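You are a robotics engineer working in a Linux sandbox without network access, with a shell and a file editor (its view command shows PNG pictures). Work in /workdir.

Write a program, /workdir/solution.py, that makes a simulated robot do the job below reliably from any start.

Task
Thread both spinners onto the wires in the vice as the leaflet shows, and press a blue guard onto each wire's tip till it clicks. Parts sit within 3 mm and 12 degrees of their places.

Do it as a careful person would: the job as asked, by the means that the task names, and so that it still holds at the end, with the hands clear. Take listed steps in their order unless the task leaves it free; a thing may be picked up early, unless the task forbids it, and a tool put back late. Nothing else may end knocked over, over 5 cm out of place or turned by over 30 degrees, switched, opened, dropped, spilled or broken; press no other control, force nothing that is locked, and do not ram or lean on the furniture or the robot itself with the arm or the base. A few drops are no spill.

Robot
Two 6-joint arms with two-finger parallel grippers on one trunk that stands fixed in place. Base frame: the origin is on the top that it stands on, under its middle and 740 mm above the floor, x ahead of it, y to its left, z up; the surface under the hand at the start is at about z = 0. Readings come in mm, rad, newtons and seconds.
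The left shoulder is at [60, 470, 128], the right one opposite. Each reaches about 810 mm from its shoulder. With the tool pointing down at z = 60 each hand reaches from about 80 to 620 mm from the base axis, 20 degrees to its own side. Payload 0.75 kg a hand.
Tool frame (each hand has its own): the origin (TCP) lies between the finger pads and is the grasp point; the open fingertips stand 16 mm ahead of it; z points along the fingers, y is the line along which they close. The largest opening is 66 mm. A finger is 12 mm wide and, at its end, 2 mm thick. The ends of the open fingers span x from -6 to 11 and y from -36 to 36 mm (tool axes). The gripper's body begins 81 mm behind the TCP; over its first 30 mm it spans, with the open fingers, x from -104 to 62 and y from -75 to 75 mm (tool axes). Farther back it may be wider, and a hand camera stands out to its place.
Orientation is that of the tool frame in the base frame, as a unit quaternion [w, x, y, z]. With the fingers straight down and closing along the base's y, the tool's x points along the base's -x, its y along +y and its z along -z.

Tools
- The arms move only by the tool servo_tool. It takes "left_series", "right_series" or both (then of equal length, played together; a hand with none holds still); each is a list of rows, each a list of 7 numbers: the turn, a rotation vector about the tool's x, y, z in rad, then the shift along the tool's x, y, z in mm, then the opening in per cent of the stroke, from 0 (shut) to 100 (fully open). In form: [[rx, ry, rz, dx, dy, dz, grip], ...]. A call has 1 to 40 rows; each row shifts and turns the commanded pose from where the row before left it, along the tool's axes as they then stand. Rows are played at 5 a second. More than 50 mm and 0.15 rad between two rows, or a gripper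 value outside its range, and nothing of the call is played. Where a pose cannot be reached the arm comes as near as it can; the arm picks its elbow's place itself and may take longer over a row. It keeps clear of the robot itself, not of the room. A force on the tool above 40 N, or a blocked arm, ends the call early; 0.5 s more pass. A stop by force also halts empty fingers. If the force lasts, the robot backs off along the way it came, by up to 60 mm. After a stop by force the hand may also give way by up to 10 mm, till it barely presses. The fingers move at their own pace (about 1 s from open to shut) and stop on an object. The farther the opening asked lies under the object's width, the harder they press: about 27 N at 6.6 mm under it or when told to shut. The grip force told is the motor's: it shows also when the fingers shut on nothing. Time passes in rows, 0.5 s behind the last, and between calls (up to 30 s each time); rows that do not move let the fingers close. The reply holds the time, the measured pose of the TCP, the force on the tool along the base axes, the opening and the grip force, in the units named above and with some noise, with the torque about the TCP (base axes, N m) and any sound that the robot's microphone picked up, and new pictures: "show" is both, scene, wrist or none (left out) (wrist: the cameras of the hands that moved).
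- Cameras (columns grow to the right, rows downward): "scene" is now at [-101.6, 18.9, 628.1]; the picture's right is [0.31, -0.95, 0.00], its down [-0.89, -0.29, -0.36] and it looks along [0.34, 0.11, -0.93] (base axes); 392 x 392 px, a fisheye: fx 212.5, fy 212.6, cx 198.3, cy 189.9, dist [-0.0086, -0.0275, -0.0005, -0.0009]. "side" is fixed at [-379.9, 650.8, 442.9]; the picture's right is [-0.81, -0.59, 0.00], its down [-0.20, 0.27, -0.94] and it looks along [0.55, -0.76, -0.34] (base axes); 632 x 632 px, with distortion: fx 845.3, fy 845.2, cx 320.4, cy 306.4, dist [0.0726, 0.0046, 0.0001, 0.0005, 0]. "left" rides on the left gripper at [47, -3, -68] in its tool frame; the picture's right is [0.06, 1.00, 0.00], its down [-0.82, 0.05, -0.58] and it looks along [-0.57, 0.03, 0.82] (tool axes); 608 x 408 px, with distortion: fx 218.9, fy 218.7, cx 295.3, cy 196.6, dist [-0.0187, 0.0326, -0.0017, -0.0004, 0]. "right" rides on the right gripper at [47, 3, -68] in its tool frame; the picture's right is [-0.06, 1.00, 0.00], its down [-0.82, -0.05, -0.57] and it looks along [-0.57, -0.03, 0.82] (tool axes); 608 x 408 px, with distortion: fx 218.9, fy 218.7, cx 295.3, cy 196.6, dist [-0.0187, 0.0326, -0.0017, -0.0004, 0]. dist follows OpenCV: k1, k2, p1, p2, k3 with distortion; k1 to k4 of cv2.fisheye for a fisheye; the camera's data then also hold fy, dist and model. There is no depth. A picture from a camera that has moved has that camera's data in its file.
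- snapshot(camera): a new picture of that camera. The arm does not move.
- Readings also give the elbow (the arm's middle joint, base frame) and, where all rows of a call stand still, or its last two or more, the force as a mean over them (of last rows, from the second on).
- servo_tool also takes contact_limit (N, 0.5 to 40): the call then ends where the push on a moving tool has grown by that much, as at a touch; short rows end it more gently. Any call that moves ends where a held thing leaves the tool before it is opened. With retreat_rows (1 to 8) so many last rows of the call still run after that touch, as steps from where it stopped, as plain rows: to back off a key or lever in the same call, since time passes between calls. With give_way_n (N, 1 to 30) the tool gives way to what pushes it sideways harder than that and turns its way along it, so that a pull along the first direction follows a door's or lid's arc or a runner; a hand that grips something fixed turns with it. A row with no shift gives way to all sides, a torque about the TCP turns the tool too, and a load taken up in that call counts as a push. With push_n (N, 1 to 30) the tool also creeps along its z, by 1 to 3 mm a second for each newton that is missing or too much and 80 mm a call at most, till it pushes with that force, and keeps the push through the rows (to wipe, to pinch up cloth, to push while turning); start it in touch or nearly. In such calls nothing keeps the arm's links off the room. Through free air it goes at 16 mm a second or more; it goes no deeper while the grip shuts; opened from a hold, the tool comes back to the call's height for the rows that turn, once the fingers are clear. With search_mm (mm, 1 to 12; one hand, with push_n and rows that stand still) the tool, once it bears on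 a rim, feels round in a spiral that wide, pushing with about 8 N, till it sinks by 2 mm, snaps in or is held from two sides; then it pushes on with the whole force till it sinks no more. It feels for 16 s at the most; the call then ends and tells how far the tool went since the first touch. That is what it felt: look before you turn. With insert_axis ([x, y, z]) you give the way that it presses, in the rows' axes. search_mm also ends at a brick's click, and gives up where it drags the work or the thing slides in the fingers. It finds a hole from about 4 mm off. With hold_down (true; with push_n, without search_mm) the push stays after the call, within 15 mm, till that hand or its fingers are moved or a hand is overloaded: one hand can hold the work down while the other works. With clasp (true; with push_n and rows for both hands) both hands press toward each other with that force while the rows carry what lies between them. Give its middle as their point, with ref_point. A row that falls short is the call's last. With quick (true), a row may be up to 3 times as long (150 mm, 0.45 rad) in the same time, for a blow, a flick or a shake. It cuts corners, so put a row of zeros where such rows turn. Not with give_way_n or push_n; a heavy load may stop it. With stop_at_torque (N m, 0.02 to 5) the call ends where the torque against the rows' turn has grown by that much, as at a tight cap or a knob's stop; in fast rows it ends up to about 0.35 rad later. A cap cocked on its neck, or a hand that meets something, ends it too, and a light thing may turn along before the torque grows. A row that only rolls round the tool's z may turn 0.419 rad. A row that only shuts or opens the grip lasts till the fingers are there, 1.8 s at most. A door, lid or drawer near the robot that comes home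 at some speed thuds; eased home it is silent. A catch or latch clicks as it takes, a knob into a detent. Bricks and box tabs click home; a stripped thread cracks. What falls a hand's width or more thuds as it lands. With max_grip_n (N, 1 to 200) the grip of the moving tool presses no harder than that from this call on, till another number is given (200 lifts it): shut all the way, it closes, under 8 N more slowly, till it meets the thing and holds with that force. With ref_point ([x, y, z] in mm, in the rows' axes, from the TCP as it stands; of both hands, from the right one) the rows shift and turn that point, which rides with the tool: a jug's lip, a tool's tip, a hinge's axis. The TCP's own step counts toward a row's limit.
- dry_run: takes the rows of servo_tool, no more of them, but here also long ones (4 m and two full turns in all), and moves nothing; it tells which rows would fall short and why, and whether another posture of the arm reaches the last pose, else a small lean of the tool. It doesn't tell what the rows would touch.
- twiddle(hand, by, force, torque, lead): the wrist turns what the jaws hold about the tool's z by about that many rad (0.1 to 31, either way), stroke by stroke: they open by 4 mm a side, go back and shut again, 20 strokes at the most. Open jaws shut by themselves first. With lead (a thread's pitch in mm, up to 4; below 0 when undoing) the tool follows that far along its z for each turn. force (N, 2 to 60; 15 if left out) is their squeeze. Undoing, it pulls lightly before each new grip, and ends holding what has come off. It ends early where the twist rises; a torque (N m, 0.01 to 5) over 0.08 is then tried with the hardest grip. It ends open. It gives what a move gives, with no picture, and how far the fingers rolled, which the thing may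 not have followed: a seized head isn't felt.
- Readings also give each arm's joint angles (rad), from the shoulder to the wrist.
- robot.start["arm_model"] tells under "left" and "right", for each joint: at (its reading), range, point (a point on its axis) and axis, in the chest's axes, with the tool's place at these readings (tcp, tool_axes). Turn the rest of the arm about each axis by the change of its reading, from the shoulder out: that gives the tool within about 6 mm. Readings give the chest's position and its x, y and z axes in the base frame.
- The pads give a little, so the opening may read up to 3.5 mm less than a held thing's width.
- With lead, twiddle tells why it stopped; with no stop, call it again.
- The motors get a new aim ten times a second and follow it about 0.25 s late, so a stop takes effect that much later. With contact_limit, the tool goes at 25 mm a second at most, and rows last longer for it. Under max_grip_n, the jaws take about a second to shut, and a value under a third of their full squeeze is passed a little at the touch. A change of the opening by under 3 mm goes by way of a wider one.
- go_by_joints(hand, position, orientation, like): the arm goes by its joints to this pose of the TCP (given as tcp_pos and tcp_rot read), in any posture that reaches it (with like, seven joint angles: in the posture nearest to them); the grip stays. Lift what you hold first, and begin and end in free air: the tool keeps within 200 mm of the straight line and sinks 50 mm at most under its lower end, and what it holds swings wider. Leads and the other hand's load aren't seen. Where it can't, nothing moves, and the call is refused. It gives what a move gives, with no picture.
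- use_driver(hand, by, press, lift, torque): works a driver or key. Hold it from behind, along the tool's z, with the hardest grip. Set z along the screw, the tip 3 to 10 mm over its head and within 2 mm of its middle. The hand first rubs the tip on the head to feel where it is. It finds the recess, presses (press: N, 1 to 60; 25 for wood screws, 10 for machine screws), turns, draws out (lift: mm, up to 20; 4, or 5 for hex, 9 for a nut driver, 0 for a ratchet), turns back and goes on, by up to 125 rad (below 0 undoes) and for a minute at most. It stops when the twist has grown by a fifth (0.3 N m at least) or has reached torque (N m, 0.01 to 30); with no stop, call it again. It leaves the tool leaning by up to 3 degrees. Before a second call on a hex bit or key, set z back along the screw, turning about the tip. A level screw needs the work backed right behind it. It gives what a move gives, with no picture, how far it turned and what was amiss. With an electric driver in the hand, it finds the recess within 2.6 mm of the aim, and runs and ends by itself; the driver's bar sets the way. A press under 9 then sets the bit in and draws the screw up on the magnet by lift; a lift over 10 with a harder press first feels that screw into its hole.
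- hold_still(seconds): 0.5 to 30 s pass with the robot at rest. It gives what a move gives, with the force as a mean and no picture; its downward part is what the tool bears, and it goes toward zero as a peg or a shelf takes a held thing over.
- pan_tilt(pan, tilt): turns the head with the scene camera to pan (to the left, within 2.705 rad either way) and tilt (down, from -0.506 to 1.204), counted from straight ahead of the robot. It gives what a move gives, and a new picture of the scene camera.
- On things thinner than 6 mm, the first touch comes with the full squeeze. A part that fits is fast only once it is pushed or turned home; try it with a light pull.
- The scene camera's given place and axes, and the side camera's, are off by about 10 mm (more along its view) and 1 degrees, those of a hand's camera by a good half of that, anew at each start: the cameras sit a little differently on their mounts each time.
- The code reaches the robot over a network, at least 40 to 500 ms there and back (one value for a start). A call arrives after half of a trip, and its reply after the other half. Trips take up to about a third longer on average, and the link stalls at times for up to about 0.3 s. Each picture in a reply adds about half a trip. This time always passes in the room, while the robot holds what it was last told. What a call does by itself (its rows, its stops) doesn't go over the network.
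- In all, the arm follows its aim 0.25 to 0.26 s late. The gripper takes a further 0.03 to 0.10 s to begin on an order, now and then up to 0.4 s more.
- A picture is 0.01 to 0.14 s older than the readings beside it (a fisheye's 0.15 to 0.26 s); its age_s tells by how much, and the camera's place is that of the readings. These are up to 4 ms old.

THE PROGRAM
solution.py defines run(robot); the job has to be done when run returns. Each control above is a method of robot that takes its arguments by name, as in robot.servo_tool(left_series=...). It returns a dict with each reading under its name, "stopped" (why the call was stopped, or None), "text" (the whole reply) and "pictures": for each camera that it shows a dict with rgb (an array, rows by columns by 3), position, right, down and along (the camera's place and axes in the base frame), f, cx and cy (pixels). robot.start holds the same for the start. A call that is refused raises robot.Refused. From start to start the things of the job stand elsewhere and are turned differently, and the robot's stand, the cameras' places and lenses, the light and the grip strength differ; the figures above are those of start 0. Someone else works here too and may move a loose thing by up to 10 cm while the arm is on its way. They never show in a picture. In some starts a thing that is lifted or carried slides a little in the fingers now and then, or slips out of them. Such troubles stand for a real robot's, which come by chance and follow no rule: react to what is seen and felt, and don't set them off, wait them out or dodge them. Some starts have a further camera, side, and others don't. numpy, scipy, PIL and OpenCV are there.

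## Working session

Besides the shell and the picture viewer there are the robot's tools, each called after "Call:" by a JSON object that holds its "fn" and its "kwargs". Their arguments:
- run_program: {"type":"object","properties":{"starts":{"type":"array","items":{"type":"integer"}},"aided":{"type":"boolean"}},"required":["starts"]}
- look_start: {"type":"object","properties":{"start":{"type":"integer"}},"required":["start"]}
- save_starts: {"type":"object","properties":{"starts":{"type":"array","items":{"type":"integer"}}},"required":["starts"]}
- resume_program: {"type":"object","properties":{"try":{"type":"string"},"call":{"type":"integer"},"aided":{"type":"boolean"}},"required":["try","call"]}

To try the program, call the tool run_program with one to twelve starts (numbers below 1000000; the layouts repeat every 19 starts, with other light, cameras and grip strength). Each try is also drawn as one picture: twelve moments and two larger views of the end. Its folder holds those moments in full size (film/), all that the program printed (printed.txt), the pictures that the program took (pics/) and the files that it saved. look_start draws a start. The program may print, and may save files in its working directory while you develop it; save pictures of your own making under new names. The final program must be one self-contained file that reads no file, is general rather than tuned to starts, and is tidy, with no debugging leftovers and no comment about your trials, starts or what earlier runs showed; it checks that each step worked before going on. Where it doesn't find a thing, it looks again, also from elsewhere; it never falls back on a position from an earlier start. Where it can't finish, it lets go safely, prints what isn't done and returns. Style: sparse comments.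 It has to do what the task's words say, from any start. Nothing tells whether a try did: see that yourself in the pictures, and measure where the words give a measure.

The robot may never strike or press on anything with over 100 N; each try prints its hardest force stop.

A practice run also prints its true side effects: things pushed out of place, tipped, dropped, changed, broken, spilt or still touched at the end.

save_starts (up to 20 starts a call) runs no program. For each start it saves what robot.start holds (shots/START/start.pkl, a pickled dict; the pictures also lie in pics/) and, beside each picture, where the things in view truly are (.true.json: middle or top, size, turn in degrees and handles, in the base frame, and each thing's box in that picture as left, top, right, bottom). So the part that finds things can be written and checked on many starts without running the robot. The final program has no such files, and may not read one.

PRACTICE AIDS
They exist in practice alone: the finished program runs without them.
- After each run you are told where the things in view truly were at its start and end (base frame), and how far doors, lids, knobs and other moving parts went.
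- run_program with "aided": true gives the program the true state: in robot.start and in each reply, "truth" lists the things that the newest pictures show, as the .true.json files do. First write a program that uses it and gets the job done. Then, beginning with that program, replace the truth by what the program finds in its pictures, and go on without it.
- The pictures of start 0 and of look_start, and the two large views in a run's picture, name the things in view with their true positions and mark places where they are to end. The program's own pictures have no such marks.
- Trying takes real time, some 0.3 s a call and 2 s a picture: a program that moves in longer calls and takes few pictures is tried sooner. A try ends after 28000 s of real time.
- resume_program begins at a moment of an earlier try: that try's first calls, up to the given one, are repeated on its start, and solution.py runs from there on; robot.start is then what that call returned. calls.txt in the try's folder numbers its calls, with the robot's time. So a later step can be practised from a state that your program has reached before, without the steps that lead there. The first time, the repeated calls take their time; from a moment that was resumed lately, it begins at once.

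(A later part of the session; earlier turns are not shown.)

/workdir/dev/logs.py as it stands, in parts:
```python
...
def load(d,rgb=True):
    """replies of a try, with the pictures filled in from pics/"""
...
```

```bash
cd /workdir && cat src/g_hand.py
```

```text
# Errors of an arm: the pose of its base, the zeros of its joints, the pose of its tool.
DOUBT = np.diag(np.r_[15, 15, 2, 0.005, 0.006, 0.015, 0.01, 0.007, 0.008, 0.03, 0.03, 0.04,
                      0.5, 0.5, 0.7, 0.004, 0.004, 0.004] ** 2)


class Hand:
    """One arm with its gripper and camera; it learns the arm's errors from every picture of the kit."""

    def __init__(self, robot, name, room):
        self.robot, self.name, self.room, self.rng = robot, name, room, np.random.default_rng(1)
        s = 1 if name == 'right' else -1
        self.sign, self.shoulder = np.array([s, 1, 1, s, 1, s]), np.array([60, -470 * s, 128.0])
        self.root = room.base @ frame(p=self.shoulder)
        self.errors, self.doubt = np.zeros(18), DOUBT
        self.mount = self.given_mount = inverse(self.read(robot.start)) @ camera_frame(robot.start['pictures'][name])
        self.rest = backward(frame(tool_axes(np.pi, 0), [210, 100 * s, 140]))
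        self.aim, self.drift = self.q + sag(self.q), np.inf
        self.goal, self.lag, self.sense, self.rounds = np.zeros(6), np.zeros(6), np.ones(6), 0
        self.opening, self.load, self.other = OPEN, None, None

    def read(self, reply):
        w, x, y, z = reply[self.name + '_tcp_rot']
        T = frame(Rotation.from_quat([x, y, z, w]).as_matrix(), reply[self.name + '_tcp_pos'])
        q = np.delete(reply[self.name + '_joint angles'], 2) * self.sign
        weight = 1 / np.array([0.06] * 3 + [0.0008] * 3)
        miss = gap(frame(p=-self.shoulder) @ T, forward(q)) * weight
        self.q = q + np.linalg.lstsq(np.vstack([jacobian(q) * weight[:, None], np.eye(6) / 0.0004]),
                                     np.r_[miss, np.zeros(6)], rcond=None)[0]
        self.width = reply[self.name + '_width']
        return T

    def pose(self, q=None, errors=None):
        q, e = self.q if q is None else q, self.errors if errors is None else errors
        return nudge(self.root, e[:6]) @ forward(q + e[6:12]) @ nudge(np.eye(4), e[12:])

    def posture(self, T):
        e = self.errors
        q = backward(inverse(nudge(self.root, e[:6])) @ T @ inverse(nudge(np.eye(4), e[12:])))
        if q is not None and all(np.all((a > LOW) & (a < HIGH)) for a in (q, q - e[6:12])):
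            return q - e[6:12]
        return None

    def balls(self, postures, opening=None):
        """Centres and radii of spheres that cover the gripper, what it holds, and the arm."""
        axes, elbow, wrist, tcp = links(np.atleast_2d(postures) + self.errors[6:12])
        balls = hand_balls(opening or max(self.width, self.opening))
        if self.load and not opening:
            balls = np.vstack([balls, self.load.balls()])
        t = np.linspace(0, 1, 7)[:, None]
        centres = np.concatenate([tcp[:, None] + balls[:, :3] @ axes[5].transpose(0, 2, 1),
                                  elbow[:, None] * (1 - t) + wrist[:, None] * t,
                                  np.array([[0, 0, 230], [0, -35, 300], [0, 35, 300]]) @ axes[1].transpose(0, 2, 1)], 1)
        return carry(nudge(self.root, self.errors[:6]), centres), np.r_[balls[:, 3], [36] * 10]

    def clearance(self, postures, opening=None, skip=(), alone=False, pad=3):
        """Free room round the arm at each posture; all that is bulkier than the fingers is padded."""
        centres, radii = self.balls(postures, opening)
        radii = radii + pad * (radii > 15)
        free = (self.room.distance(centres, skip) - radii).min(1)
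        if not alone:
            theirs, sizes = self.other.balls(self.other.q)
            free = np.minimum(free, (to_rods(centres, theirs[0], theirs[0], sizes) - radii).min(1))
        folded = np.linalg.norm(centres[:, 3, None] - centres[:, -10:-4], axis=-1).min(1) < 55
        return np.where(folded, -1, free)

    def look(self, picture, q=None):
        """The picture as a view placed by the kit's edges; the arm's errors are learnt on the way."""
        q = self.q if q is None else q
        guess = self.pose(q) @ self.mount
        rates = np.array([gap(self.pose(q, self.errors + 1e-5 * e) @ self.mount, guess) for e in np.eye(18)]).T / 1e-5
        spread = rates @ self.doubt @ rates.T + np.diag(np.array([0.6] * 3 + [0.0025] * 3) ** 2)
        view = self.view(picture, guess, self.width)
        blur = np.sqrt(np.trace(spread[:3, :3])) + 220 * np.sqrt(np.trace(spread[3:, 3:]))
        reaches = [r for r in (44, 30, 16, 8) if r < 2.5 * blur] + [4, 3]
        beads = [p.T[:3, 3] for p in self.room.parts if p.on_peg]
        information, view.matched = locate(view, np.linalg.inv(spread), reaches, beads)
        if view.matched > 30:
            gain = self.doubt @ rates.T
            self.errors = self.errors + gain @ np.linalg.solve(spread, gap(view.T, guess))
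            self.doubt = self.doubt - gain @ np.linalg.solve(np.eye(6) + information @ spread, information) @ gain.T
        view.tool = view.T @ inverse(self.mount)
        view.slack = self.pose(q) @ inverse(view.tool)
        keep(T=view.T, tool=view.tool, q=q, hand=self.name, width=self.width, matched=view.matched, load=self.load and (self.load.name, self.load.grip), sum=int(np.sum(picture['rgb'], dtype=np.int64)))
        return view

    def view(self, picture, T, opening):
        view = View(picture, T)
        for side in (-1, 1):
            for piece in finger(side, opening):
                view.paint(view.hidden, carry(T @ inverse(self.mount), piece), 2)
        return view

    def probe(self):
        """A view that serves to try out what the open hand's camera would see."""
        return self.view(self.robot.start['pictures'][self.name], self.mount, OPEN)

    def snap(self):
        return self.look(self.play([], show=True)['pictures'][self.name])

    def play(self, postures, show=False, wait=0):
        """Command the postures one after the other; gives the last reply."""
        poses = [forward(q) for q in stride([self.aim, *postures])]
        steps = [inverse(a) @ b for a, b in zip(poses, poses[1:])] + [np.eye(4)] * (wait + show)
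        rows = [[*rotvec(T[:3, :3]).tolist(), *T[:3, 3].tolist(), float(100 * self.opening / OPEN)] for T in steps]
        self.drift += len(rows)
        while rows:
            last = {'show': 'wrist'} if show and len(rows) <= 40 else {}
            reply = self.robot.servo_tool(**{self.name + '_series': rows[:40]}, **last)
            rows = rows[40:]
            self.heed(reply)
        self.aim = postures[-1] if len(postures) else self.aim
        return reply

    def heed(self, reply):
        self.read(reply)
        self.other.read(reply)
        self.room.sounds += re.findall(r'\b(snap|pop)\b', reply['text'])
        faults = [reply['stopped']] if reply['stopped'] else re.findall('.*(?:out of reach|leant on).*', reply['text'])
        if faults:
            self.aim, self.drift = self.q + sag(self.q), np.inf
            raise Trouble(faults[0])

    def resync(self):
        """Make the commanded pose known again, by ordering the arm to where it is."""
        T = forward(self.aim)
        x, y, z, w = Rotation.from_matrix(T[:3, :3]).as_quat().tolist()
        with suppress(self.robot.Refused):
            self.heed(self.robot.go_by_joints(hand=self.name, position=(T[:3, 3] + self.shoulder).tolist(),
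                                              orientation=[w, x, y, z], like=np.insert(self.aim * self.sign, 2, 0).tolist()))
            self.drift = 0

    def lifted(self, q, height=250):
        T = self.pose(q)
        for rise in np.linspace(max(height - T[2, 3], 0), 0, 8):
            above = self.posture(frame(p=rise * EZ) @ T)
            if above is not None:
                return above
        return q

    def route(self, start, goal, margin, rounds):
        """Postures that lead from start to goal through free air, by plain ways or two random trees; else None."""
        ends, tips = self.clearance([start, goal]), links(np.array([start, goal]))[3]

        def follow(*way):
            path = stride(way, 0.35)
            room = (ends - 1.5 + 0.2 * np.linalg.norm(links(path)[3][:, None] - tips, axis=2)).min(1)
            blocked = np.r_[self.clearance(path) < np.minimum(margin, room), True]
            return path[max(np.argmax(blocked) - 1, 0)], blocked.sum() == 1

        def grow(tree, target):
            branch = tree[np.argmin([np.abs(way[-1] - target) @ LEVERS for way in tree])]
            reached, free = follow(branch[-1], target)
            tree.append(branch + [reached if free else (branch[-1] + 3 * reached) / 4])
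            return free

        a, b = self.lifted(start), self.lifted(goal)
        low_a, low_b = (self.lifted(q, self.pose(q)[2, 3] + 50) for q in (start, goal))
        for via in ([], [low_b], [low_a], [low_a, low_b], [b], [a], [a, b], [a, self.rest, b]):
            if follow(start, *via, goal)[1]:
                return [start, *via, goal]
        trees, known = ([[start]], [[goal]]), np.array([start, a, goal, b, self.rest])
        for i in range(rounds):
            grow(trees[i % 2], np.clip(self.rng.dirichlet([0.4] * 5) @ known + self.rng.normal(0, 0.35, 6), LOW, HIGH))
            if grow(trees[1 - i % 2], trees[i % 2][-1][-1]):
                ahead, way = trees[0][-1][1:] + trees[1][-1][-2::-1], [start]
                while ahead:
                    skip = next(j for j in reversed(range(len(ahead))) if j == 0 or follow(way[-1], ahead[j])[1])
                    way, ahead = way + [ahead[skip]], ahead[skip + 1:]
                return way
        return None

    def travel(self, goal, show=False, margin=18):
        if self.drift == np.inf or self.drift > 400 and not self.load and self.clearance(self.q)[0] > 20:
            self.resync()
        start = self.aim - sag(self.aim)
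        way = self.route(start, goal, margin, 0)
        if goal is not self.rest and (way is None or self.clearance(goal)[0] < margin) and self.other.park():
            way = None
        way = way or self.route(start, goal, margin, 150) or self.route(start, goal, margin / 2, 400)
        if way is None:
            raise Trouble('no free way for the %s arm' % self.name)
        path = stride(way)
        tight = self.clearance(path) < 12
        path = np.vstack([np.linspace(path[i], path[i + 1], 2 + 2 * tight[i:i + 2].any())[1:] for i in range(len(path) - 1)])
        reply = self.play([q + sag(q) for q in path], show)
        return self.look(reply['pictures'][self.name]) if show else reply

    def park(self):
        return np.abs(self.q - self.rest).max() > 0.1 and self.travel(self.rest)

    def reachable(self, T):
        q = self.posture(T)
        if q is None:
            raise Trouble('out of reach of the %s arm' % self.name)
        return q

    def approach(self, target, up, tolerance, tries=7):
        """Come down onto a pose, again and again, till the command allows for the joints' friction."""
        goal = self.reachable(target)
        way = goal - self.reachable(frame(p=16 * up) @ target)
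        if np.abs(goal - self.goal).max() > 0.03:
            self.sense, self.lag, self.rounds = np.where(way < 0, -1, 1), -0.25 * way, 0
        self.goal, drag = goal, self.sense * FRICTION
        for _ in range(tries):
            end = goal + sag(goal) + self.lag + drag
            top = end - self.sense * np.maximum(way * self.sense, 0.012) - 2 * drag
            self.play([(self.aim + top) / 2, top, *(top + t * (end - top) for t in (0, 0.45, 0.72, 0.87, 0.95, 1))], wait=1)
            miss = (self.pose() - target)[:3, 3]
            note('approach', miss, 1e3 * (goal - self.q))
            if across(miss, up) < tolerance and abs(miss @ up) < 1.5 + tolerance:
                return
            self.rounds += 1
            self.lag = self.lag + max(0.9 / self.rounds, 0.4) * np.clip(goal - self.q, -0.025, 0.025)
        if np.linalg.norm(miss) > 8:
            raise Trouble('the %s arm is held back' % self.name)

    def glide(self, shift, step=4.0, show=False, wait=0):
        """Go on in a straight line from where the last approach or glide ended."""
        start, count = self.pose(self.goal), int(np.linalg.norm(shift) / step) + 1
        path = np.array([self.reachable(frame(p=shift * t) @ start) for t in np.linspace(0, 1, count + 1)])
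        sense = np.clip(np.gradient(path, axis=0) * count / np.linalg.norm(shift) / 0.0003, -1, 1)
        bias = sense * FRICTION + np.maximum(sense * self.sense, 0) * self.lag
        self.goal = path[-1]
        return self.play([q + sag(q) + b for q, b in zip(path, bias)], show, wait)

    def grip(self, opening, push=0.0):
        """Move the fingers, with the joints' commands in the middle of their friction but for a share of their push."""
        easy = self.q + sag(self.q)
        self.play([easy + push * (self.aim - easy)])
        self.opening = opening
        self.play([], wait=1)
        self.goal, self.lag = self.q, np.zeros(6)

    def rise(self, height):
        """Go straight up from where the hand is, as far toward that height as the arm reaches."""
        self.goal, self.lag = self.q, np.zeros(6)
        shift = self.pose(self.lifted(self.q, height))[2, 3] - self.pose()[2, 3]
        if shift > 2:
            self.glide(shift * EZ, 8)

    def vantage(self, point, slope, distance, seen_from=()):
        """A posture near the present one from which the open hand's camera sees a point, `slope` off the vertical."""
        options = []
        for azimuth in np.arange(0, 360, 20) * DEG:
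            ray = rot(EZ * azimuth) @ rot(EY * slope) @ EZ
            alike = np.array([unit(eye - point) @ ray for eye in seen_from])
            if np.any(alike > 0.93):
                continue
            again = 3 * ramp(alike, 0.6, 1).sum()
            for turn, tilt in ((0, 0), (0, 0.35), (0.5, 0.2), (-0.5, 0.2), (np.pi, 0)):
                R = tool_axes(azimuth + turn, 0.85 + slope if turn == np.pi else 0.6 - slope + tilt)
                q = self.posture(frame(R, point + distance * ray - R @ self.mount[:3, 3]))
                if q is not None:
                    options.append((np.abs(q - self.q) @ LEVERS + again + abs(turn) % np.pi + tilt, q, ray))
        for _, q, ray in sorted(options, key=lambda option: option[0]):
            sight_line = point + np.linspace(25, distance, 20)[:, None] * ray
            if self.clearance(q, OPEN, alone=True)[0] > 14 and self.room.distance(sight_line).min() > 4:
                return q
        return None


def sag(q):
    """What a command needs on top of a posture to bear the arm's weight."""
    return np.array([0, -3.4e-5 * np.hypot(*links(q)[2][:2]), -0.009, 0, 0, 0])
```

```bash
cd /workdir && cat src/j_plan.py src/l_run.py src/f_room.py; cat dev/tilt.py
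```

```text
class Grasp:
    """A way to take a resting part. `axes` are the tool's in the part's frame, `held` the same once the fingers
    have squared it, with the part right way up for the wire."""

    def __init__(self, part, axes, held, gape, aside, up):
        self.choice, T, shape = (axes, held, gape, aside, up), part.T, part.shape
        R = T[:3, :3] @ axes
        self.width = np.ptp(shape.vertices @ held[:, 1] if abs(held[0, 1]) > 0.5 else shape.pieces[0] @ held[:, 1])
        self.opening = min(self.width + gape, OPEN)
        self.up = unit(up - (up @ R[:, 1]) * R[:, 1])
        self.tool = frame(R, T[:3, 3] - R @ (PINCH + aside * EX))
        tips = carry(self.tool, [(x, y * (self.opening + 3) / 2, FINGERTIP) for x in (-1.6, 8.3) for y in (-1, 0, 1)])
        self.short = max(0, *(floor_at(tip) + 1.5 - tip[2] for tip in tips))
        self.tool[:3, 3] += self.short * self.up
        self.grip = frame(held.T, carry(inverse(self.tool), T[:3, 3]) * [1, 0, 1])
        self.hover = (carry(T, shape.pieces[0]) @ self.up).max() - (tips @ self.up).min() - self.short + 3
        self.threads = abs(held[2, 1]) < 0.1
        slant, lean = np.arctan2(R[2, 0], -R[2, 2]), np.arctan2(held[2, 0], -held[2, 2])
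        squaring = np.arccos(min(abs(axes[:, 1] @ held[:, 1]), 1)) * shape.wings
        oblique = abs(R[:2, 1] @ T[:2, 2] * np.cross(R[:, 1], T[:3, 2])[2]) * (part.kind not in ('bead', 'blade'))
        self.failures = sum(ramp(np.trace(R.T @ failed), 2, 3) for failed in part.failed_grasps)
        self.cost = ((slant - 0.2) ** 2 + 0.5 * (lean - 0.35) ** 2 * self.threads + 0.1 * self.short + 2 * abs(R[2, 1])
                     + 3 * squaring + 20 * oblique + 3 * (self.width > 30) + 0.3 * (14 - gape) + abs(aside) + self.failures)

    def at(self, height):
        return frame(p=height * self.up) @ self.tool


def grasps(part, asides=(0,), up=EZ):
    shape, R = part.shape, part.T[:3, :3]
    level = np.arctan2(R[2, 1], R[2, 0]) if not shape.wings and abs(R[2, 2]) < 0.99 else 0
    choices = []
    for heading in level + np.arange(0, 360, 90 if shape.wings else 15) * DEG:
        for lean in np.arange(-144, 145, 8) * DEG:
            held = tool_axes(heading, lean)
            by_hub = shape.wings and abs(held[1, 1]) > 0.5
            for held in [held, rot(EX * np.pi / 2) @ held][:1 + by_hub]:
                for flip in (0, np.pi)[:2 - shape.polar]:
                    for roll in (0, -0.2, 0.2, -0.4, 0.4)[:5 if by_hub else 1]:
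                        axes = rot((EX if shape.wings else rot(EZ * level)[:, 1]) * (flip + roll)) @ held
                        if R[2] @ axes[:, 2] < -0.72 and abs(R[2] @ axes[:, 1]) < (0.45 if shape.wings else 0.14):
                            choices.append((axes, held))
    if not shape.wings and abs(R[2, 2]) < 0.99:
        for heading in np.arctan2(R[1, 2], R[0, 2]) + np.arange(0, 360, 15) * DEG:
            choices += [(R.T @ tool_axes(heading, lean),) * 2 for lean in np.arange(-40, 41, 10) * DEG]
    found = [Grasp(part, axes, held, gape, aside, up) for axes, held in choices for gape in (14, 8) for aside in asides]
    return sorted((grasp for grasp in found if grasp.short < 4.5 and grasp.failures < 1.9), key=lambda grasp: grasp.cost)


def strain(postures):
    """A cost for coming near the joints' limits."""
    return (ramp(np.minimum(postures - LOW, HIGH - postures), 0.3, 0) ** 2).sum(-1).max()


def pick_cost(hand, part, grasp):
    postures = []
    for height in (0, 5, grasp.hover, grasp.hover + 18, grasp.hover + 40):
        postures.append(hand.posture(grasp.at(height)))
        if postures[-1] is None:
            return np.inf
    bare = hand.clearance(postures, grasp.opening, [part], alone=True, pad=-3)
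    if bare[0] < 0.3 or bare[1:].min() < 2:
        return np.inf
    free = hand.clearance(postures, grasp.opening, [part], alone=True)
    tight = 2 * ramp(free[1], 6, 2) + 2 * ramp(free[2:].min(), 14, 2) ** 2 + 0.6 * max(-free.min(), 0)
    return grasp.cost + strain(np.array(postures)) + tight


def way_down(hand, part, grip, width, wire, R, margin):
    """Bringing a held part down a wire with its axes at R: (cost, R, height of its middle when it is let go) or None."""
    shape, grip, postures = part.shape, squared(grip, part.shape.half), []
    seat = wire.seat(part) + {'guard': -2, 'blade': 1}.get(part.kind, 4)
    heights = np.r_[wire.tip[2] + shape.half + np.array([35, 4]), np.linspace(wire.tip[2] - shape.half - 6, seat, 12)]
    if part.kind == 'guard' or seat > heights[2]:
        heights = np.r_[heights[:2], seat]
    bulk = hand_balls(width)
    bulk = bulk[bulk[:, 1] == 0]
    for z in heights:
        tool = wire.at(z, R) @ inverse(grip)
        q = hand.posture(tool)
        if q is None or (to_rods(carry(tool, bulk[:, :3]), *map(np.array, zip(*wire.rods()))) - bulk[:, 3]).min() < margin + 2:
            break
        postures.append(q)
    if len(postures) < 3:
        return None
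    free = hand.clearance(postures, width + 10, [wire, part, *wire.stack], alone=True)
    count = int(np.argmin(np.r_[free, 0] > margin))
    if count < (len(heights) if shape.wings else 3):
        return None
    low = heights[count - 1]
    return strain(np.array(postures[:count])) + ramp(free[:count].min(), 25, 6) ** 2 + ((low - seat) / 60) ** 2, R, low


def thread_ways(hand, part, grip, width, wire):
    """All ways down the wire with this grip, the cheapest first."""
    crooked = abs(grip[1, 2]) > (0.55 if part.kind == 'bead' else 0.2)
    camera_too_low = np.arctan2(grip[0, 2], -grip[2, 2]) < -0.75
    if crooked or camera_too_low:
        return []
    yaws = np.arange(90, 450, 180 if part.shape.wings else 15) * DEG
    return sorted(filter(None, (way_down(hand, part, grip, width, wire, rot(EZ * yaw), 6) for yaw in yaws)),
                  key=lambda way: way[0])


def choose(hands, part, wire):
    """The cheapest hand and grasp that take the part from where it lies onto the wire (with no wire: anywhere)."""
    best, onward = (np.inf, None, None), {}
    for grasp in grasps(part, (0,) if wire else (0, -3, 3), hands[0].room.way_up(part.T[:3, 3])):
        for hand in hands:
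            key = hand, tuple(np.round(grasp.choice[1][2], 2)), grasp.width > 30
            if grasp.cost + onward.get(key, 0) >= best[0] or wire and not grasp.threads:
                continue
            cost = pick_cost(hand, part, grasp)
            if wire and cost < best[0] and key not in onward:
                ways = thread_ways(hand, part, grasp.grip, grasp.width, wire)
                onward[key] = ways[0][0] if ways else np.inf
            if cost + onward.get(key, 0) < best[0]:
                best = cost + onward.get(key, 0), hand, grasp
    return best[1:]


def choose_turn(hands, part, goal):
    """The cheapest hand and grasp that suit a blade on its wire both as it lies and at the goal."""
    best, start = (np.inf, None, None), part.T
    for grasp in grasps(part):
        for hand in hands:
            cost = pick_cost(hand, part, grasp) if 2 * grasp.cost < best[0] else np.inf
            if cost < best[0]:
                part.T = goal
                after = Grasp(part, *grasp.choice)
                cost, part.T = cost + pick_cost(hand, part, after), start
                if cost < best[0] and np.abs(hand.posture(after.tool) - hand.posture(grasp.tool)).max() < 2.5:
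                    best = cost, hand, grasp
    return best[1:]


def run(robot):
    job = Job(robot)
    try:
        job.work()
        print('Both spinners are threaded and their guards have clicked home.')
    except (Trouble, robot.Refused) as trouble:
        print('Stopped: %s. Not done: %s.' % (trouble, ', '.join(job.missing()) or 'setting the blades straight'))
    finally:
        job.withdraw()


def to_rods(points, a, b, radius):
    """Distance from each point to the nearest of some capsules."""
    d = b - a
    length = (d * d).sum(-1) + 1e-9
    along = points @ d.T - (a * d).sum(-1)
    t = np.clip(along / length, 0, 1)
    square = (points * points).sum(-1)[..., None] - 2 * points @ a.T + (a * a).sum(-1) - t * (2 * along - t * length)
    return (np.sqrt(np.maximum(square, 0)) - radius).min(-1)


def to_box(points, low, high):
    return np.linalg.norm(points - np.clip(points, low, high), axis=-1)


def floor_at(point):
    if np.all((point[:2] > VICE[0]) & (point[:2] < VICE[1])):
        return VICE_TOP + 1
    return BOARD_TOP if np.all(np.abs(point[:2]) < BOARD) else 0


def askew(T):
    """How far a blade is turned from lying along the vice."""
    return heading_of(T) % np.pi - np.pi / 2


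class Wire:
    def __init__(self, name):
        self.name, self.tip, self.stack = name, WIRES[name], []

    def seat(self, part):
        """The height of the part's middle when it is in its place."""
        below = self.stack[:self.stack.index(part)] if part in self.stack else self.stack
        return self.tip[2] if part.kind == 'guard' else COLLET_TOP + sum(2 * p.shape.half for p in below) + part.shape.half

    def at(self, z, R=np.eye(3)):
        return frame(R, [*self.tip[:2], z])

    def rods(self):
        return [(self.at(60)[:3, 3], self.tip - EZ, 1.2)]


# Zones of the bench beyond the board that the arms stay out of.
TRAYS = ([185, -620, 0], [500, -262, 100]), ([185, 232, 0], [500, 620, 85])
RAGS = ([50, -620, 0], [175, -465, 40]), ([55, 445, 0], [175, 620, 40])


class Room:
    """What the arms must keep clear of, in the kit's frame."""

    def __init__(self, base, parts):
        self.base, self.parts, self.wires = base, parts, [Wire(name) for name in WIRES]
        self.leaflet, self.sounds = np.array([160.0, 0.0]), []

    def clicked(self):
        """A guard snaps as it takes and pops as it is pulled off."""
        return self.sounds[-1:] == ['snap']

    def bench(self):
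        """Two corners of the area where parts may lie."""
        return np.array([[self.base[0, 3] - 170, -450], [225, 450]])

    def to_feet(self, points):
        """Distance from the eight-sided plates on which the arms stand."""
        x, y, z = np.moveaxis(carry(inverse(self.base), points), -1, 0)
        x, y = abs(x - 60), abs(abs(y) - 470)
        return np.maximum(np.max([x, y, (x + y) / np.sqrt(2)], 0) - 102, z - 9)

    def way_up(self, place):
        """Straight up, but beside an arm's foot slanting away from its column."""
        outward = min((place * [1, 1, 0] - carry(self.base, [60, y, 0]) for y in (-470, 470)), key=across)
        return unit(EZ + 0.55 * ramp(across(outward), 145, 125) * unit(outward))

    def rods(self, skip, bare):
        rods = [([u, v, 9], [u, v, 13], 4.5) for u, v in PEGS] + [([u, v, 9], [u, v, 25], 1) for u, v in PEGS]
        rods += [([u, v, 38], [u, v, 56], 10.5) for u, v, _ in WIRES.values()]
        mast = ((0, 0, 0), (0, 0, 28), 54), ((0, 0, 40), (0, 0, 84), 35), ((0, 0, 90), (-125, 0, 600), 20)
        columns = [((x, y, z), (60, y, z), r) for y in (-470, 470) for x, z, r in ((60, 60, 117), (-80, 40, 65))]
        rods += [(carry(self.base, a), carry(self.base, b), r) for a, b, r in (mast if bare else (*mast, *columns))]
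        things = self.wires + [part for part in self.parts if part.T is not None and not bare]
        rods += [rod for thing in things if thing not in skip for rod in thing.rods()]
        return [np.array(column, float) for column in zip(*rods)]

    def distance(self, points, skip=(), bare=False):
        """How far points are from everything; `bare` leaves out the parts and the zones round the arms' columns."""
        u, v, z = np.moveaxis(points, -1, 0)
        ahead = self.leaflet[0] + self.leaflet[1] * v - u
        leaflet = np.max([0.89 * ahead + 0.45 * z, z - 270, v - 220, -245 - v], 0)
        walls = z, v + 600, 480 - u, 640 - z
        kit = ([*-BOARD, -9], [*BOARD, BOARD_TOP]), ([*VICE[0], 0], [*VICE[1], VICE_TOP + 1])
        return np.min([leaflet, *walls, *(to_box(points, *box) for box in kit + TRAYS + RAGS),
                       self.to_feet(points), to_rods(points, *self.rods(skip, bare))], 0)
from dev.h import *
import re
num=lambda s:[float(x) for x in re.findall(r'-?\d+\.?\d*(?:e-?\d+)?',s)]
rows=[]
for f in sorted(glob.glob('runs/0[23]*/notes.txt')):
    run=f.split('/')[1]
    if int(run[:3])<23: continue
    L=load(run,False); K=inverse(kit0(L)); cur=None; slid=0
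    X={}; g=open('runs/%s/extra.pkl'%run,'rb')
    while True:
        try: d=pickle.load(g); X[d['n']]=d
        except EOFError: break
    for l in open(f):
        n=int(l.split()[0]) if l[0].isdigit() else 0
        m=re.search(r'PICK (\w+ \w+) (\w+) lean ([-\d.]+)',l)
        if m: name,hand,lean=m.group(1),m.group(2),float(m.group(3)); slid=0; k=0
        if ' held ' in l and 'thing' not in l and 'back' not in l: held=num(l.split(name)[1]) if name in l else None
        if 'SLID' in l: slid=1
        if 'over tip' in l:
            t=[t for t in L[n].get('truth') or [] if t['name'].split()[0]==name.split()[0] and name.split()[1] in t['name'] and np.linalg.norm(carry(K,t['centre'])-carry(X[n]['tool'],PINCH))<15]
            cur=dict(run=run,n=n,name=name,hand=hand,lean=lean,held=held,miss=np.array(num(l.split('tip')[1])),slid=slid,truth=t[0] if t else None,K=K,tool=X[n]['tool'],ent=[],k=k)
        if 'entered' in l:
            if not cur['ent']: rows.append(cur); k+=1
            cur['ent'].append(num(l.split('entered')[1]))
        if 'missed the wire' in l: cur['missed']=1
pickle.dump(rows,open('data/tilt.pkl','wb'))
for kind in ('guard','sleeve','body','bell','blade','bead'):
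  for up in (1,0):
    R=[r for r in rows if kind in r['name'] and r['truth'] and not r['slid'] and r['k']==0 and (r['lean']<50)==up]
    if len(R)<3: continue
    t=np.array([min(r['truth']['tilt'],180-r['truth']['tilt']) for r in R]); e=np.degrees([np.hypot(r['held'][4],r['held'][5]) for r in R])
    print(kind,'upright' if up else 'lying',len(R),'true tilt',np.percentile(t,[50,90,97,100]),'est dev',np.percentile(e,[50,90,97,100]),'corr %.2f'%np.corrcoef(t,e)[0,1],'missed',sum('missed' in r for r in R),'| true where est>3:',t[e>3])
```

```bash
cd /workdir && export OMP_NUM_THREADS=1 OPENBLAS_NUM_THREADS=1 && python3 - <<'E'
import pickle, numpy as np
np.set_printoptions(precision=2,suppress=True,linewidth=200)
rows=pickle.load(open('data/tilt.pkl','rb'))
B=[r for r in rows if 'bead' in r['name']]
print(len(B))
for r in B:
    t=r['truth'] and min(r['truth']['tilt'],180-r['truth']['tilt'])
    if r['slid'] or 'missed' in r or (t and t>9):
        print(r['run'],r['n'],r['name'],r['hand'],'lean %.0f'%r['lean'],'slid',r['slid'],'k',r['k'],'true',t,'held',r['held'],'miss',r['miss'],'MISSED' if 'missed' in r else 'ok')
E
```

```text
367
023_start135 345 black bead left lean 24 slid 1 k 0 true 1 held [0.69, 0.05, -0.01, -0.37, 0.0, -0.01, 0.0, 172.0] miss [-0.28  0.62  5.63] ok
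023_start138 89 black bead left lean 16 slid 1 k 0 true 21 held [0.69, 0.26, 0.07, -0.04, -0.01, 0.04, -0.0, 322.0] miss [0.39 0.01 4.46] ok
023_start138 112 white bead right lean 16 slid 1 k 0 true 6 held [0.74, 0.22, 0.04, -0.3, -0.01, 0.04, -0.0, 292.0] miss [ 0.09 -0.16  5.17] ok
023_start138 356 black bead left lean 24 slid 1 k 0 true 3 held [0.64, -0.07, 0.05, -0.03, -0.0, -0.02, -0.0, 212.0] miss [-0.12 -0.52  6.19] ok
023_start139 300 red bead left lean 16 slid 1 k 0 true 1 held [0.7, -0.06, 0.08, -0.57, 0.01, -0.01, 0.0, 284.0] miss [ 0.28 -0.38  6.48] ok
023_start139 393 red bead left lean 16 slid 1 k 0 true 3 held [0.79, 0.13, 0.1, 0.15, -0.01, 0.02, -0.0, 313.0] miss [-0.57 -0.29  5.  ] ok
023_start141 115 white bead right lean 16 slid 1 k 0 true 5 held [0.69, 0.11, -0.0, -0.23, 0.0, 0.01, 0.0, 228.0] miss [ 0.15 -0.19  4.92] ok
023_start141 336 black bead left lean 24 slid 1 k 0 true 1 held [0.68, -0.07, -0.02, 0.02, -0.0, -0.01, -0.0, 224.0] miss [-0.04  0.18  4.63] ok
023_start143 110 white bead right lean 16 slid 1 k 0 true 4 held [0.73, 0.03, -0.02, -0.07, 0.0, 0.0, -0.0, 199.0] miss [-0.34 -0.63  5.36] ok
023_start143 200 orange bead left lean 24 slid 1 k 0 true 2 held [0.72, -0.19, 0.29, -0.22, -0.01, -0.03, -0.01, 190.0] miss [-0.37  0.32  5.45] ok
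023_start143 270 red bead left lean 16 slid 1 k 0 true 0 held [0.6, -0.2, 0.03, -0.0, -0.0, -0.02, -0.0, 279.0] miss [-0.18  0.44  5.28] ok
023_start143 374 red bead left lean 16 slid 1 k 0 true 0 held [0.64, 0.13, 0.05, -0.01, 0.0, -0.0, 0.0, 267.0] miss [0.41 0.66 5.51] ok
023_start147 134 white bead right lean 16 slid 1 k 0 true 2 held [0.66, 0.23, 0.01, -0.32, -0.0, 0.02, -0.0, 318.0] miss [0.21 0.3  4.07] ok
023_start147 318 yellow bead right lean 8 slid 1 k 0 true 2 held [0.63, 0.39, -0.11, 0.56, 0.01, 0.03, -0.0, 220.0] miss [-0.35 -0.18  4.92] ok
023_start149 271 red bead left lean 16 slid 1 k 0 true 4 held [0.57, 0.02, 0.05, -0.04, -0.0, 0.02, 0.0, 303.0] miss [0.35 0.23 5.79] ok
023_start149 347 black bead left lean 24 slid 1 k 0 true 26 held [0.44, 0.12, 0.15, -0.2, 0.01, -0.04, -0.0, 230.0] miss [-0.39  0.01  6.39] ok
023_start150 110 white bead right lean 16 slid 1 k 0 true 3 held [0.65, 0.42, -0.08, -0.15, -0.0, 0.04, -0.0, 341.0] miss [-0.4   0.39  5.04] ok
023_start150 344 black bead left lean 24 slid 1 k 0 true 4 held [0.7, 0.15, 0.04, -0.22, -0.0, -0.01, 0.0, 220.0] miss [0.15 0.32 4.83] MISSED
023_start150 355 black bead left lean 24 slid 1 k 1 true 5 held [0.7, 0.02, 0.04, -0.06, -0.0, -0.02, -0.0, 248.0] miss [-0.19  0.01  4.88] ok
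024_start152 123 white bead right lean 16 slid 1 k 0 true 16 held [0.67, -0.03, -0.0, -0.22, 0.0, -0.03, -0.0, 298.0] miss [-0.54  0.39  5.68] ok
024_start152 197 yellow bead left lean 16 slid 1 k 0 true 2 held [0.72, 0.06, 0.03, -0.01, 0.0, 0.0, 0.0, 304.0] miss [-0.19  0.38  4.13] ok
024_start152 264 yellow bead right lean 16 slid 1 k 0 true 3 held [0.75, -0.36, -0.23, -0.53, -0.01, 0.02, -0.0, 191.0] miss [ 0.21 -0.22  5.9 ] ok
024_start152 289 red bead left lean 16 slid 1 k 0 true 26 held [0.49, -0.09, 0.07, 0.43, 0.0, -0.0, -0.0, 297.0] miss [0.64 0.17 5.08] ok
024_start155 123 white bead right lean 16 slid 1 k 0 true 9 held [0.67, -0.13, -0.17, -0.38, -0.05, -0.02, -0.01, 319.0] miss [-0.24 -0.08  5.77] ok
024_start155 273 yellow bead right lean 16 slid 1 k 0 true 12 held [0.7, 0.05, -0.02, 0.32, 0.0, 0.05, -0.0, 410.0] miss [-0.56  0.09  4.9 ] ok
024_start155 294 red bead left lean 16 slid 1 k 0 true 1 held [0.74, 0.03, 0.02, 0.1, -0.0, 0.01, -0.0, 313.0] miss [-0.24 -0.09  4.97] ok
024_start157 240 yellow bead right lean 24 slid 1 k 0 true 2 held [0.69, 0.14, -0.05, -0.15, 0.0, 0.01, 0.0, 385.0] miss [0.13 0.01 5.12] ok
024_start157 327 black bead left lean 24 slid 1 k 0 true 4 held [0.73, -0.34, -0.02, -0.11, -0.01, -0.04, -0.0, 184.0] miss [0.06 0.69 5.49] ok
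024_start157 348 red bead left lean 16 slid 1 k 0 true 2 held [0.7, -0.17, 0.0, 0.34, -0.0, -0.01, -0.0, 277.0] miss [0.15 0.23 4.09] ok
024_start159 118 white bead right lean 16 slid 1 k 0 true 3 held [0.67, 0.25, -0.06, -0.96, -0.01, 0.03, -0.0, 287.0] miss [-0.32 -0.39  6.75] ok
024_start159 349 black bead left lean 24 slid 1 k 0 true 2 held [0.61, -0.36, -0.3, 0.02, 0.02, -0.03, 0.01, 201.0] miss [ 0.27 -0.26  4.39] ok
024_start161 295 red bead left lean 16 slid 1 k 0 true 2 held [0.74, -0.03, 0.03, 0.17, 0.0, 0.02, -0.0, 281.0] miss [-0.3  -0.15  4.63] ok
024_start162 366 black bead left lean 24 slid 1 k 0 true 4 held [0.79, -0.04, 0.04, -0.09, -0.02, -0.03, -0.01, 188.0] miss [-0.37 -0.12  5.44] ok
024_start164 206 yellow bead left lean 16 slid 1 k 0 true 20 held [0.54, -0.23, -0.12, 0.14, -0.0, 0.01, 0.0, 284.0] miss [-0.71  0.18  5.43] ok
024_start166 93 black bead left lean 16 slid 1 k 0 true 1 held [0.59, -0.15, -0.04, 0.14, -0.0, -0.01, -0.0, 337.0] miss [-0.29 -0.07  5.1 ] ok
024_start166 269 red bead left lean 16 slid 1 k 0 true 1 held [0.66, -0.21, 0.08, 0.23, -0.0, -0.0, -0.0, 289.0] miss [-0.38  0.02  5.28] ok
024_start166 354 red bead left lean 16 slid 1 k 0 true 1 held [0.59, -0.31, 0.04, 0.29, 0.0, -0.03, -0.0, 321.0] miss [-0.16  0.49  5.4 ] ok
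026_start211 330 black bead left lean 24 slid 1 k 0 true 5 held [0.76, -0.0, 0.02, -0.04, -0.01, -0.0, -0.01, 236.0] miss [-0.31 -0.32  4.14] ok
026_start215 124 white bead right lean 16 slid 1 k 0 true 4 held [0.67, -0.33, -0.14, -0.7, -0.01, 0.03, -0.0, 278.0] miss [0.25 0.76 7.03] ok
026_start217 234 yellow bead left lean 16 slid 1 k 0 true 9 held [0.56, 0.13, 0.2, -0.25, -0.0, 0.04, -0.0, 307.0] miss [0.19 0.38 6.02] ok
026_start217 261 orange bead left lean 24 slid 1 k 0 true 18 held [0.58, -0.18, 0.05, 0.47, 0.0, -0.04, 0.01, 166.0] miss [0.18 0.82 5.52] MISSED
026_start217 298 orange bead right lean 8 slid 1 k 0 true 5 held [0.55, 0.1, 0.0, -0.16, 0.0, 0.02, 0.0, 286.0] miss [0.51 0.44 5.97] ok
026_start217 432 black bead left lean 24 slid 1 k 0 true 11 held [0.73, -0.06, -0.04, -0.02, 0.0, -0.01, 0.0, 197.0] miss [0.22 0.4  5.73] ok
026_start221 97 black bead left lean 16 slid 1 k 0 true 1 held [0.7, -1.1, 0.09, -0.54, 0.01, 0.02, 0.0, 338.0] miss [-0.09 -0.25  4.87] ok
026_start221 119 white bead right lean 16 slid 1 k 0 true 2 held [0.65, 0.22, -0.07, -0.24, 0.0, 0.03, 0.0, 306.0] miss [0.25 0.36 5.65] ok
026_start221 209 orange bead left lean 24 slid 1 k 0 true 1 held [0.81, 0.09, 0.0, -0.01, -0.0, 0.01, -0.0, 213.0] miss [0.04 0.19 6.21] ok
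026_start222 104 black bead left lean 16 slid 1 k 0 true 2 held [0.75, 0.08, -0.0, -0.29, 0.0, -0.01, 0.0, 308.0] miss [-0.48 -0.12  5.35] ok
026_start222 303 red bead left lean 16 slid 1 k 0 true 9 held [0.76, -0.13, 0.01, 0.11, -0.0, -0.02, -0.0, 269.0] miss [-0.02 -0.02  4.27] ok
027_start223 304 orange bead left lean 24 slid 1 k 0 true 2 held [0.84, 0.03, 0.0, -0.06, 0.0, -0.0, -0.0, 223.0] miss [-0.1   0.22  5.37] ok
027_start223 463 black bead left lean 24 slid 1 k 0 true 1 held [0.76, 0.04, 0.01, -0.05, -0.01, -0.01, -0.0, 187.0] miss [0.04 0.24 4.65] ok
027_start224 201 yellow bead left lean 16 slid 1 k 0 true 1 held [0.63, 0.14, 0.01, -0.03, -0.0, 0.01, -0.0, 322.0] miss [ 0.02 -0.36  5.18] ok
027_start224 271 yellow bead right lean 16 slid 1 k 0 true 1 held [0.73, 0.18, 0.01, -0.28, 0.0, 0.02, -0.0, 352.0] miss [-0.31 -0.07  6.1 ] ok
027_start224 446 red bead left lean 40 slid 1 k 0 true 19 held [0.58, -0.1, -0.04, 0.4, 0.0, -0.02, -0.0, 217.0] miss [-0.27 -0.13  5.7 ] ok
027_start225 158 white bead right lean 8 slid 1 k 0 true 4 held [0.53, 0.02, -0.01, -0.16, 0.0, 0.01, -0.0, 294.0] miss [-0.15 -0.2   6.73] ok
027_start225 338 red bead left lean 16 slid 1 k 0 true 1 held [0.55, -0.04, -0.04, 0.38, 0.0, 0.01, 0.0, 305.0] miss [-0.64  0.37  5.96] ok
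027_start225 421 black bead left lean 24 slid 0 k 0 true 1 held [0.62, 0.2, 0.19, -0.14, 0.0, 0.0, -0.0, 181.0] miss [-0.22 -0.55  6.58] MISSED
027_start225 470 red bead right lean 8 slid 1 k 0 true 8 held [0.51, -0.04, -0.05, 0.08, 0.01, 0.02, 0.0, 206.0] miss [-0.57  0.56  5.66] ok
027_start226 410 black bead left lean 24 slid 1 k 0 true 1 held [0.68, -0.14, 0.02, -0.54, 0.01, -0.02, 0.0, 170.0] miss [-0.04  0.46  4.9 ] ok
027_start227 148 white bead right lean 16 slid 1 k 0 true 9 held [0.72, 0.04, -0.0, -0.05, 0.0, 0.01, -0.0, 237.0] miss [-0.2  -0.41  5.55] ok
027_start227 315 yellow bead left lean 80 slid 1 k 0 true 16 held [0.73, -0.72, 0.03, -0.57, 0.0, -0.01, 0.0, 58.0] miss [0.04 0.25 5.93] ok
027_start227 334 red bead left lean 16 slid 1 k 0 true 5 held [0.71, -0.11, -0.05, -0.05, 0.0, -0.02, 0.0, 320.0] miss [0.53 0.08 7.4 ] ok
027_start229 128 black bead left lean 64 slid 0 k 0 true 11 held [0.66, -0.15, 0.24, 0.11, 0.0, 0.0, 0.0, 120.0] miss [0.51 0.34 5.25] ok
027_start229 244 orange bead left lean 24 slid 1 k 0 true 14 held [0.54, -0.17, -0.08, 0.3, 0.0, 0.04, -0.0, 225.0] miss [ 0.04 -0.1   5.73] ok
027_start230 145 white bead right lean 8 slid 1 k 0 true 5 held [0.54, 0.08, -0.06, -0.26, 0.01, 0.01, 0.0, 141.0] miss [-0.47 -0.26  4.83] ok
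027_start230 357 orange bead left lean 24 slid 1 k 0 true 23 held [0.68, -0.13, 0.02, 0.28, 0.0, 0.0, -0.0, 176.0] miss [ 0.43 -0.6   4.99] ok
027_start230 538 black bead left lean 24 slid 1 k 0 true 1 held [0.61, -0.26, -0.02, -0.42, 0.01, -0.03, 0.01, 147.0] miss [ 0.1  -0.41  6.37] ok
030_start331 317 red bead left lean 16 slid 1 k 0 true 2 held [0.71, -0.12, 0.09, -0.36, 0.01, -0.02, 0.0, 320.0] miss [-0.56 -0.32  6.85] ok
030_start331 400 black bead left lean 24 slid 1 k 0 true 5 held [0.7, -0.02, 0.08, 0.06, -0.01, -0.01, -0.01, 215.0] miss [-0.43 -0.    5.18] ok
030_start331 420 red bead left lean 16 slid 1 k 0 true 2 held [0.73, 0.02, 0.01, 0.21, -0.0, 0.01, -0.0, 319.0] miss [0.55 0.05 5.49] ok
030_start332 407 yellow bead right lean 24 slid 1 k 0 true 11 held [0.74, 0.02, -0.02, 0.12, -0.0, 0.01, -0.0, 296.0] miss [ 0.31 -0.27  5.77] ok
030_start332 438 red bead left lean 16 slid 1 k 0 true 24 held [0.59, -0.23, 0.08, 0.37, -0.0, 0.0, -0.0, 321.0] miss [-0.36  0.2   4.74] ok
030_start335 115 white bead right lean 16 slid 1 k 0 true 13 held [0.67, 0.11, 0.0, -0.28, 0.0, 0.01, -0.0, 179.0] miss [-0.31 -0.02  7.3 ] ok
030_start335 211 yellow bead left lean 16 slid 1 k 0 true 23 held [0.61, -0.08, -0.05, 0.17, 0.01, 0.02, 0.0, 285.0] miss [-0.07  0.07  5.31] ok
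030_start336 395 red bead left lean 16 slid 1 k 0 true 0 held [0.65, 0.07, -0.0, -0.14, 0.0, -0.0, 0.0, 228.0] miss [-0.27  0.28  5.07] ok
032_start300 124 white bead right lean 16 slid 1 k 0 true 18 held [0.75, 0.2, 0.08, -0.39, -0.0, 0.01, -0.0, 243.0] miss [0.5 0.4 6.1] ok
032_start300 219 orange bead right lean 32 slid 1 k 0 true 14 held [0.77, -0.11, -0.0, 0.13, 0.0, -0.03, 0.0, 214.0] miss [ 0.07 -0.66  4.85] ok
032_start303 211 orange bead left lean 24 slid 1 k 0 true 2 held [0.61, 0.05, 0.02, -0.09, 0.0, -0.0, 0.0, 186.0] miss [ 0.14 -0.72  5.66] ok
032_start303 368 black bead left lean 24 slid 1 k 0 true 4 held [0.43, -0.4, -0.32, -0.32, 0.01, -0.02, 0.0, 161.0] miss [ 0.34 -0.17  5.45] ok
032_start303 386 red bead left lean 16 slid 1 k 0 true 1 held [0.55, -0.03, 0.0, 0.32, -0.0, -0.0, -0.0, 287.0] miss [0.49 0.09 5.09] ok
032_start319 120 white bead right lean 16 slid 1 k 0 true 3 held [0.73, 0.31, -0.04, -0.41, -0.0, 0.02, -0.0, 315.0] miss [ 0.21 -0.07  7.46] ok
032_start319 307 red bead left lean 16 slid 1 k 0 true 1 held [0.79, 0.02, -0.06, 0.01, 0.0, -0.01, 0.0, 273.0] miss [ 0.11 -0.26  3.91] ok
032_start408 140 white bead right lean 24 slid 1 k 0 true 22 held [0.58, -0.03, -0.04, 0.35, 0.01, 0.06, -0.01, 352.0] miss [ 0.27 -0.02  6.32] MISSED
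032_start408 179 white bead right lean 64 slid 1 k 0 true 6 held [0.76, 0.01, -0.01, 0.01, -0.0, 0.0, 0.0, 221.0] miss [0.24 0.35 4.7 ] ok
032_start408 426 red bead left lean 16 slid 1 k 0 true 9 held [0.64, -0.2, 0.03, 0.31, 0.0, -0.0, 0.0, 241.0] miss [0.1  0.13 4.7 ] ok
036_start300 202 orange bead right lean 32 slid 1 k 0 true 26 held [0.77, -0.05, -0.06, 0.21, 0.0, 0.01, 0.0, 298.0] miss [-0.33 -0.08  5.18] MISSED
036_start300 216 orange bead right lean 32 slid 1 k 1 true 26 held [0.76, -0.03, -0.04, 0.1, -0.0, -0.0, 0.0, 301.0] miss [ 0.69 -0.23  4.75] MISSED
```

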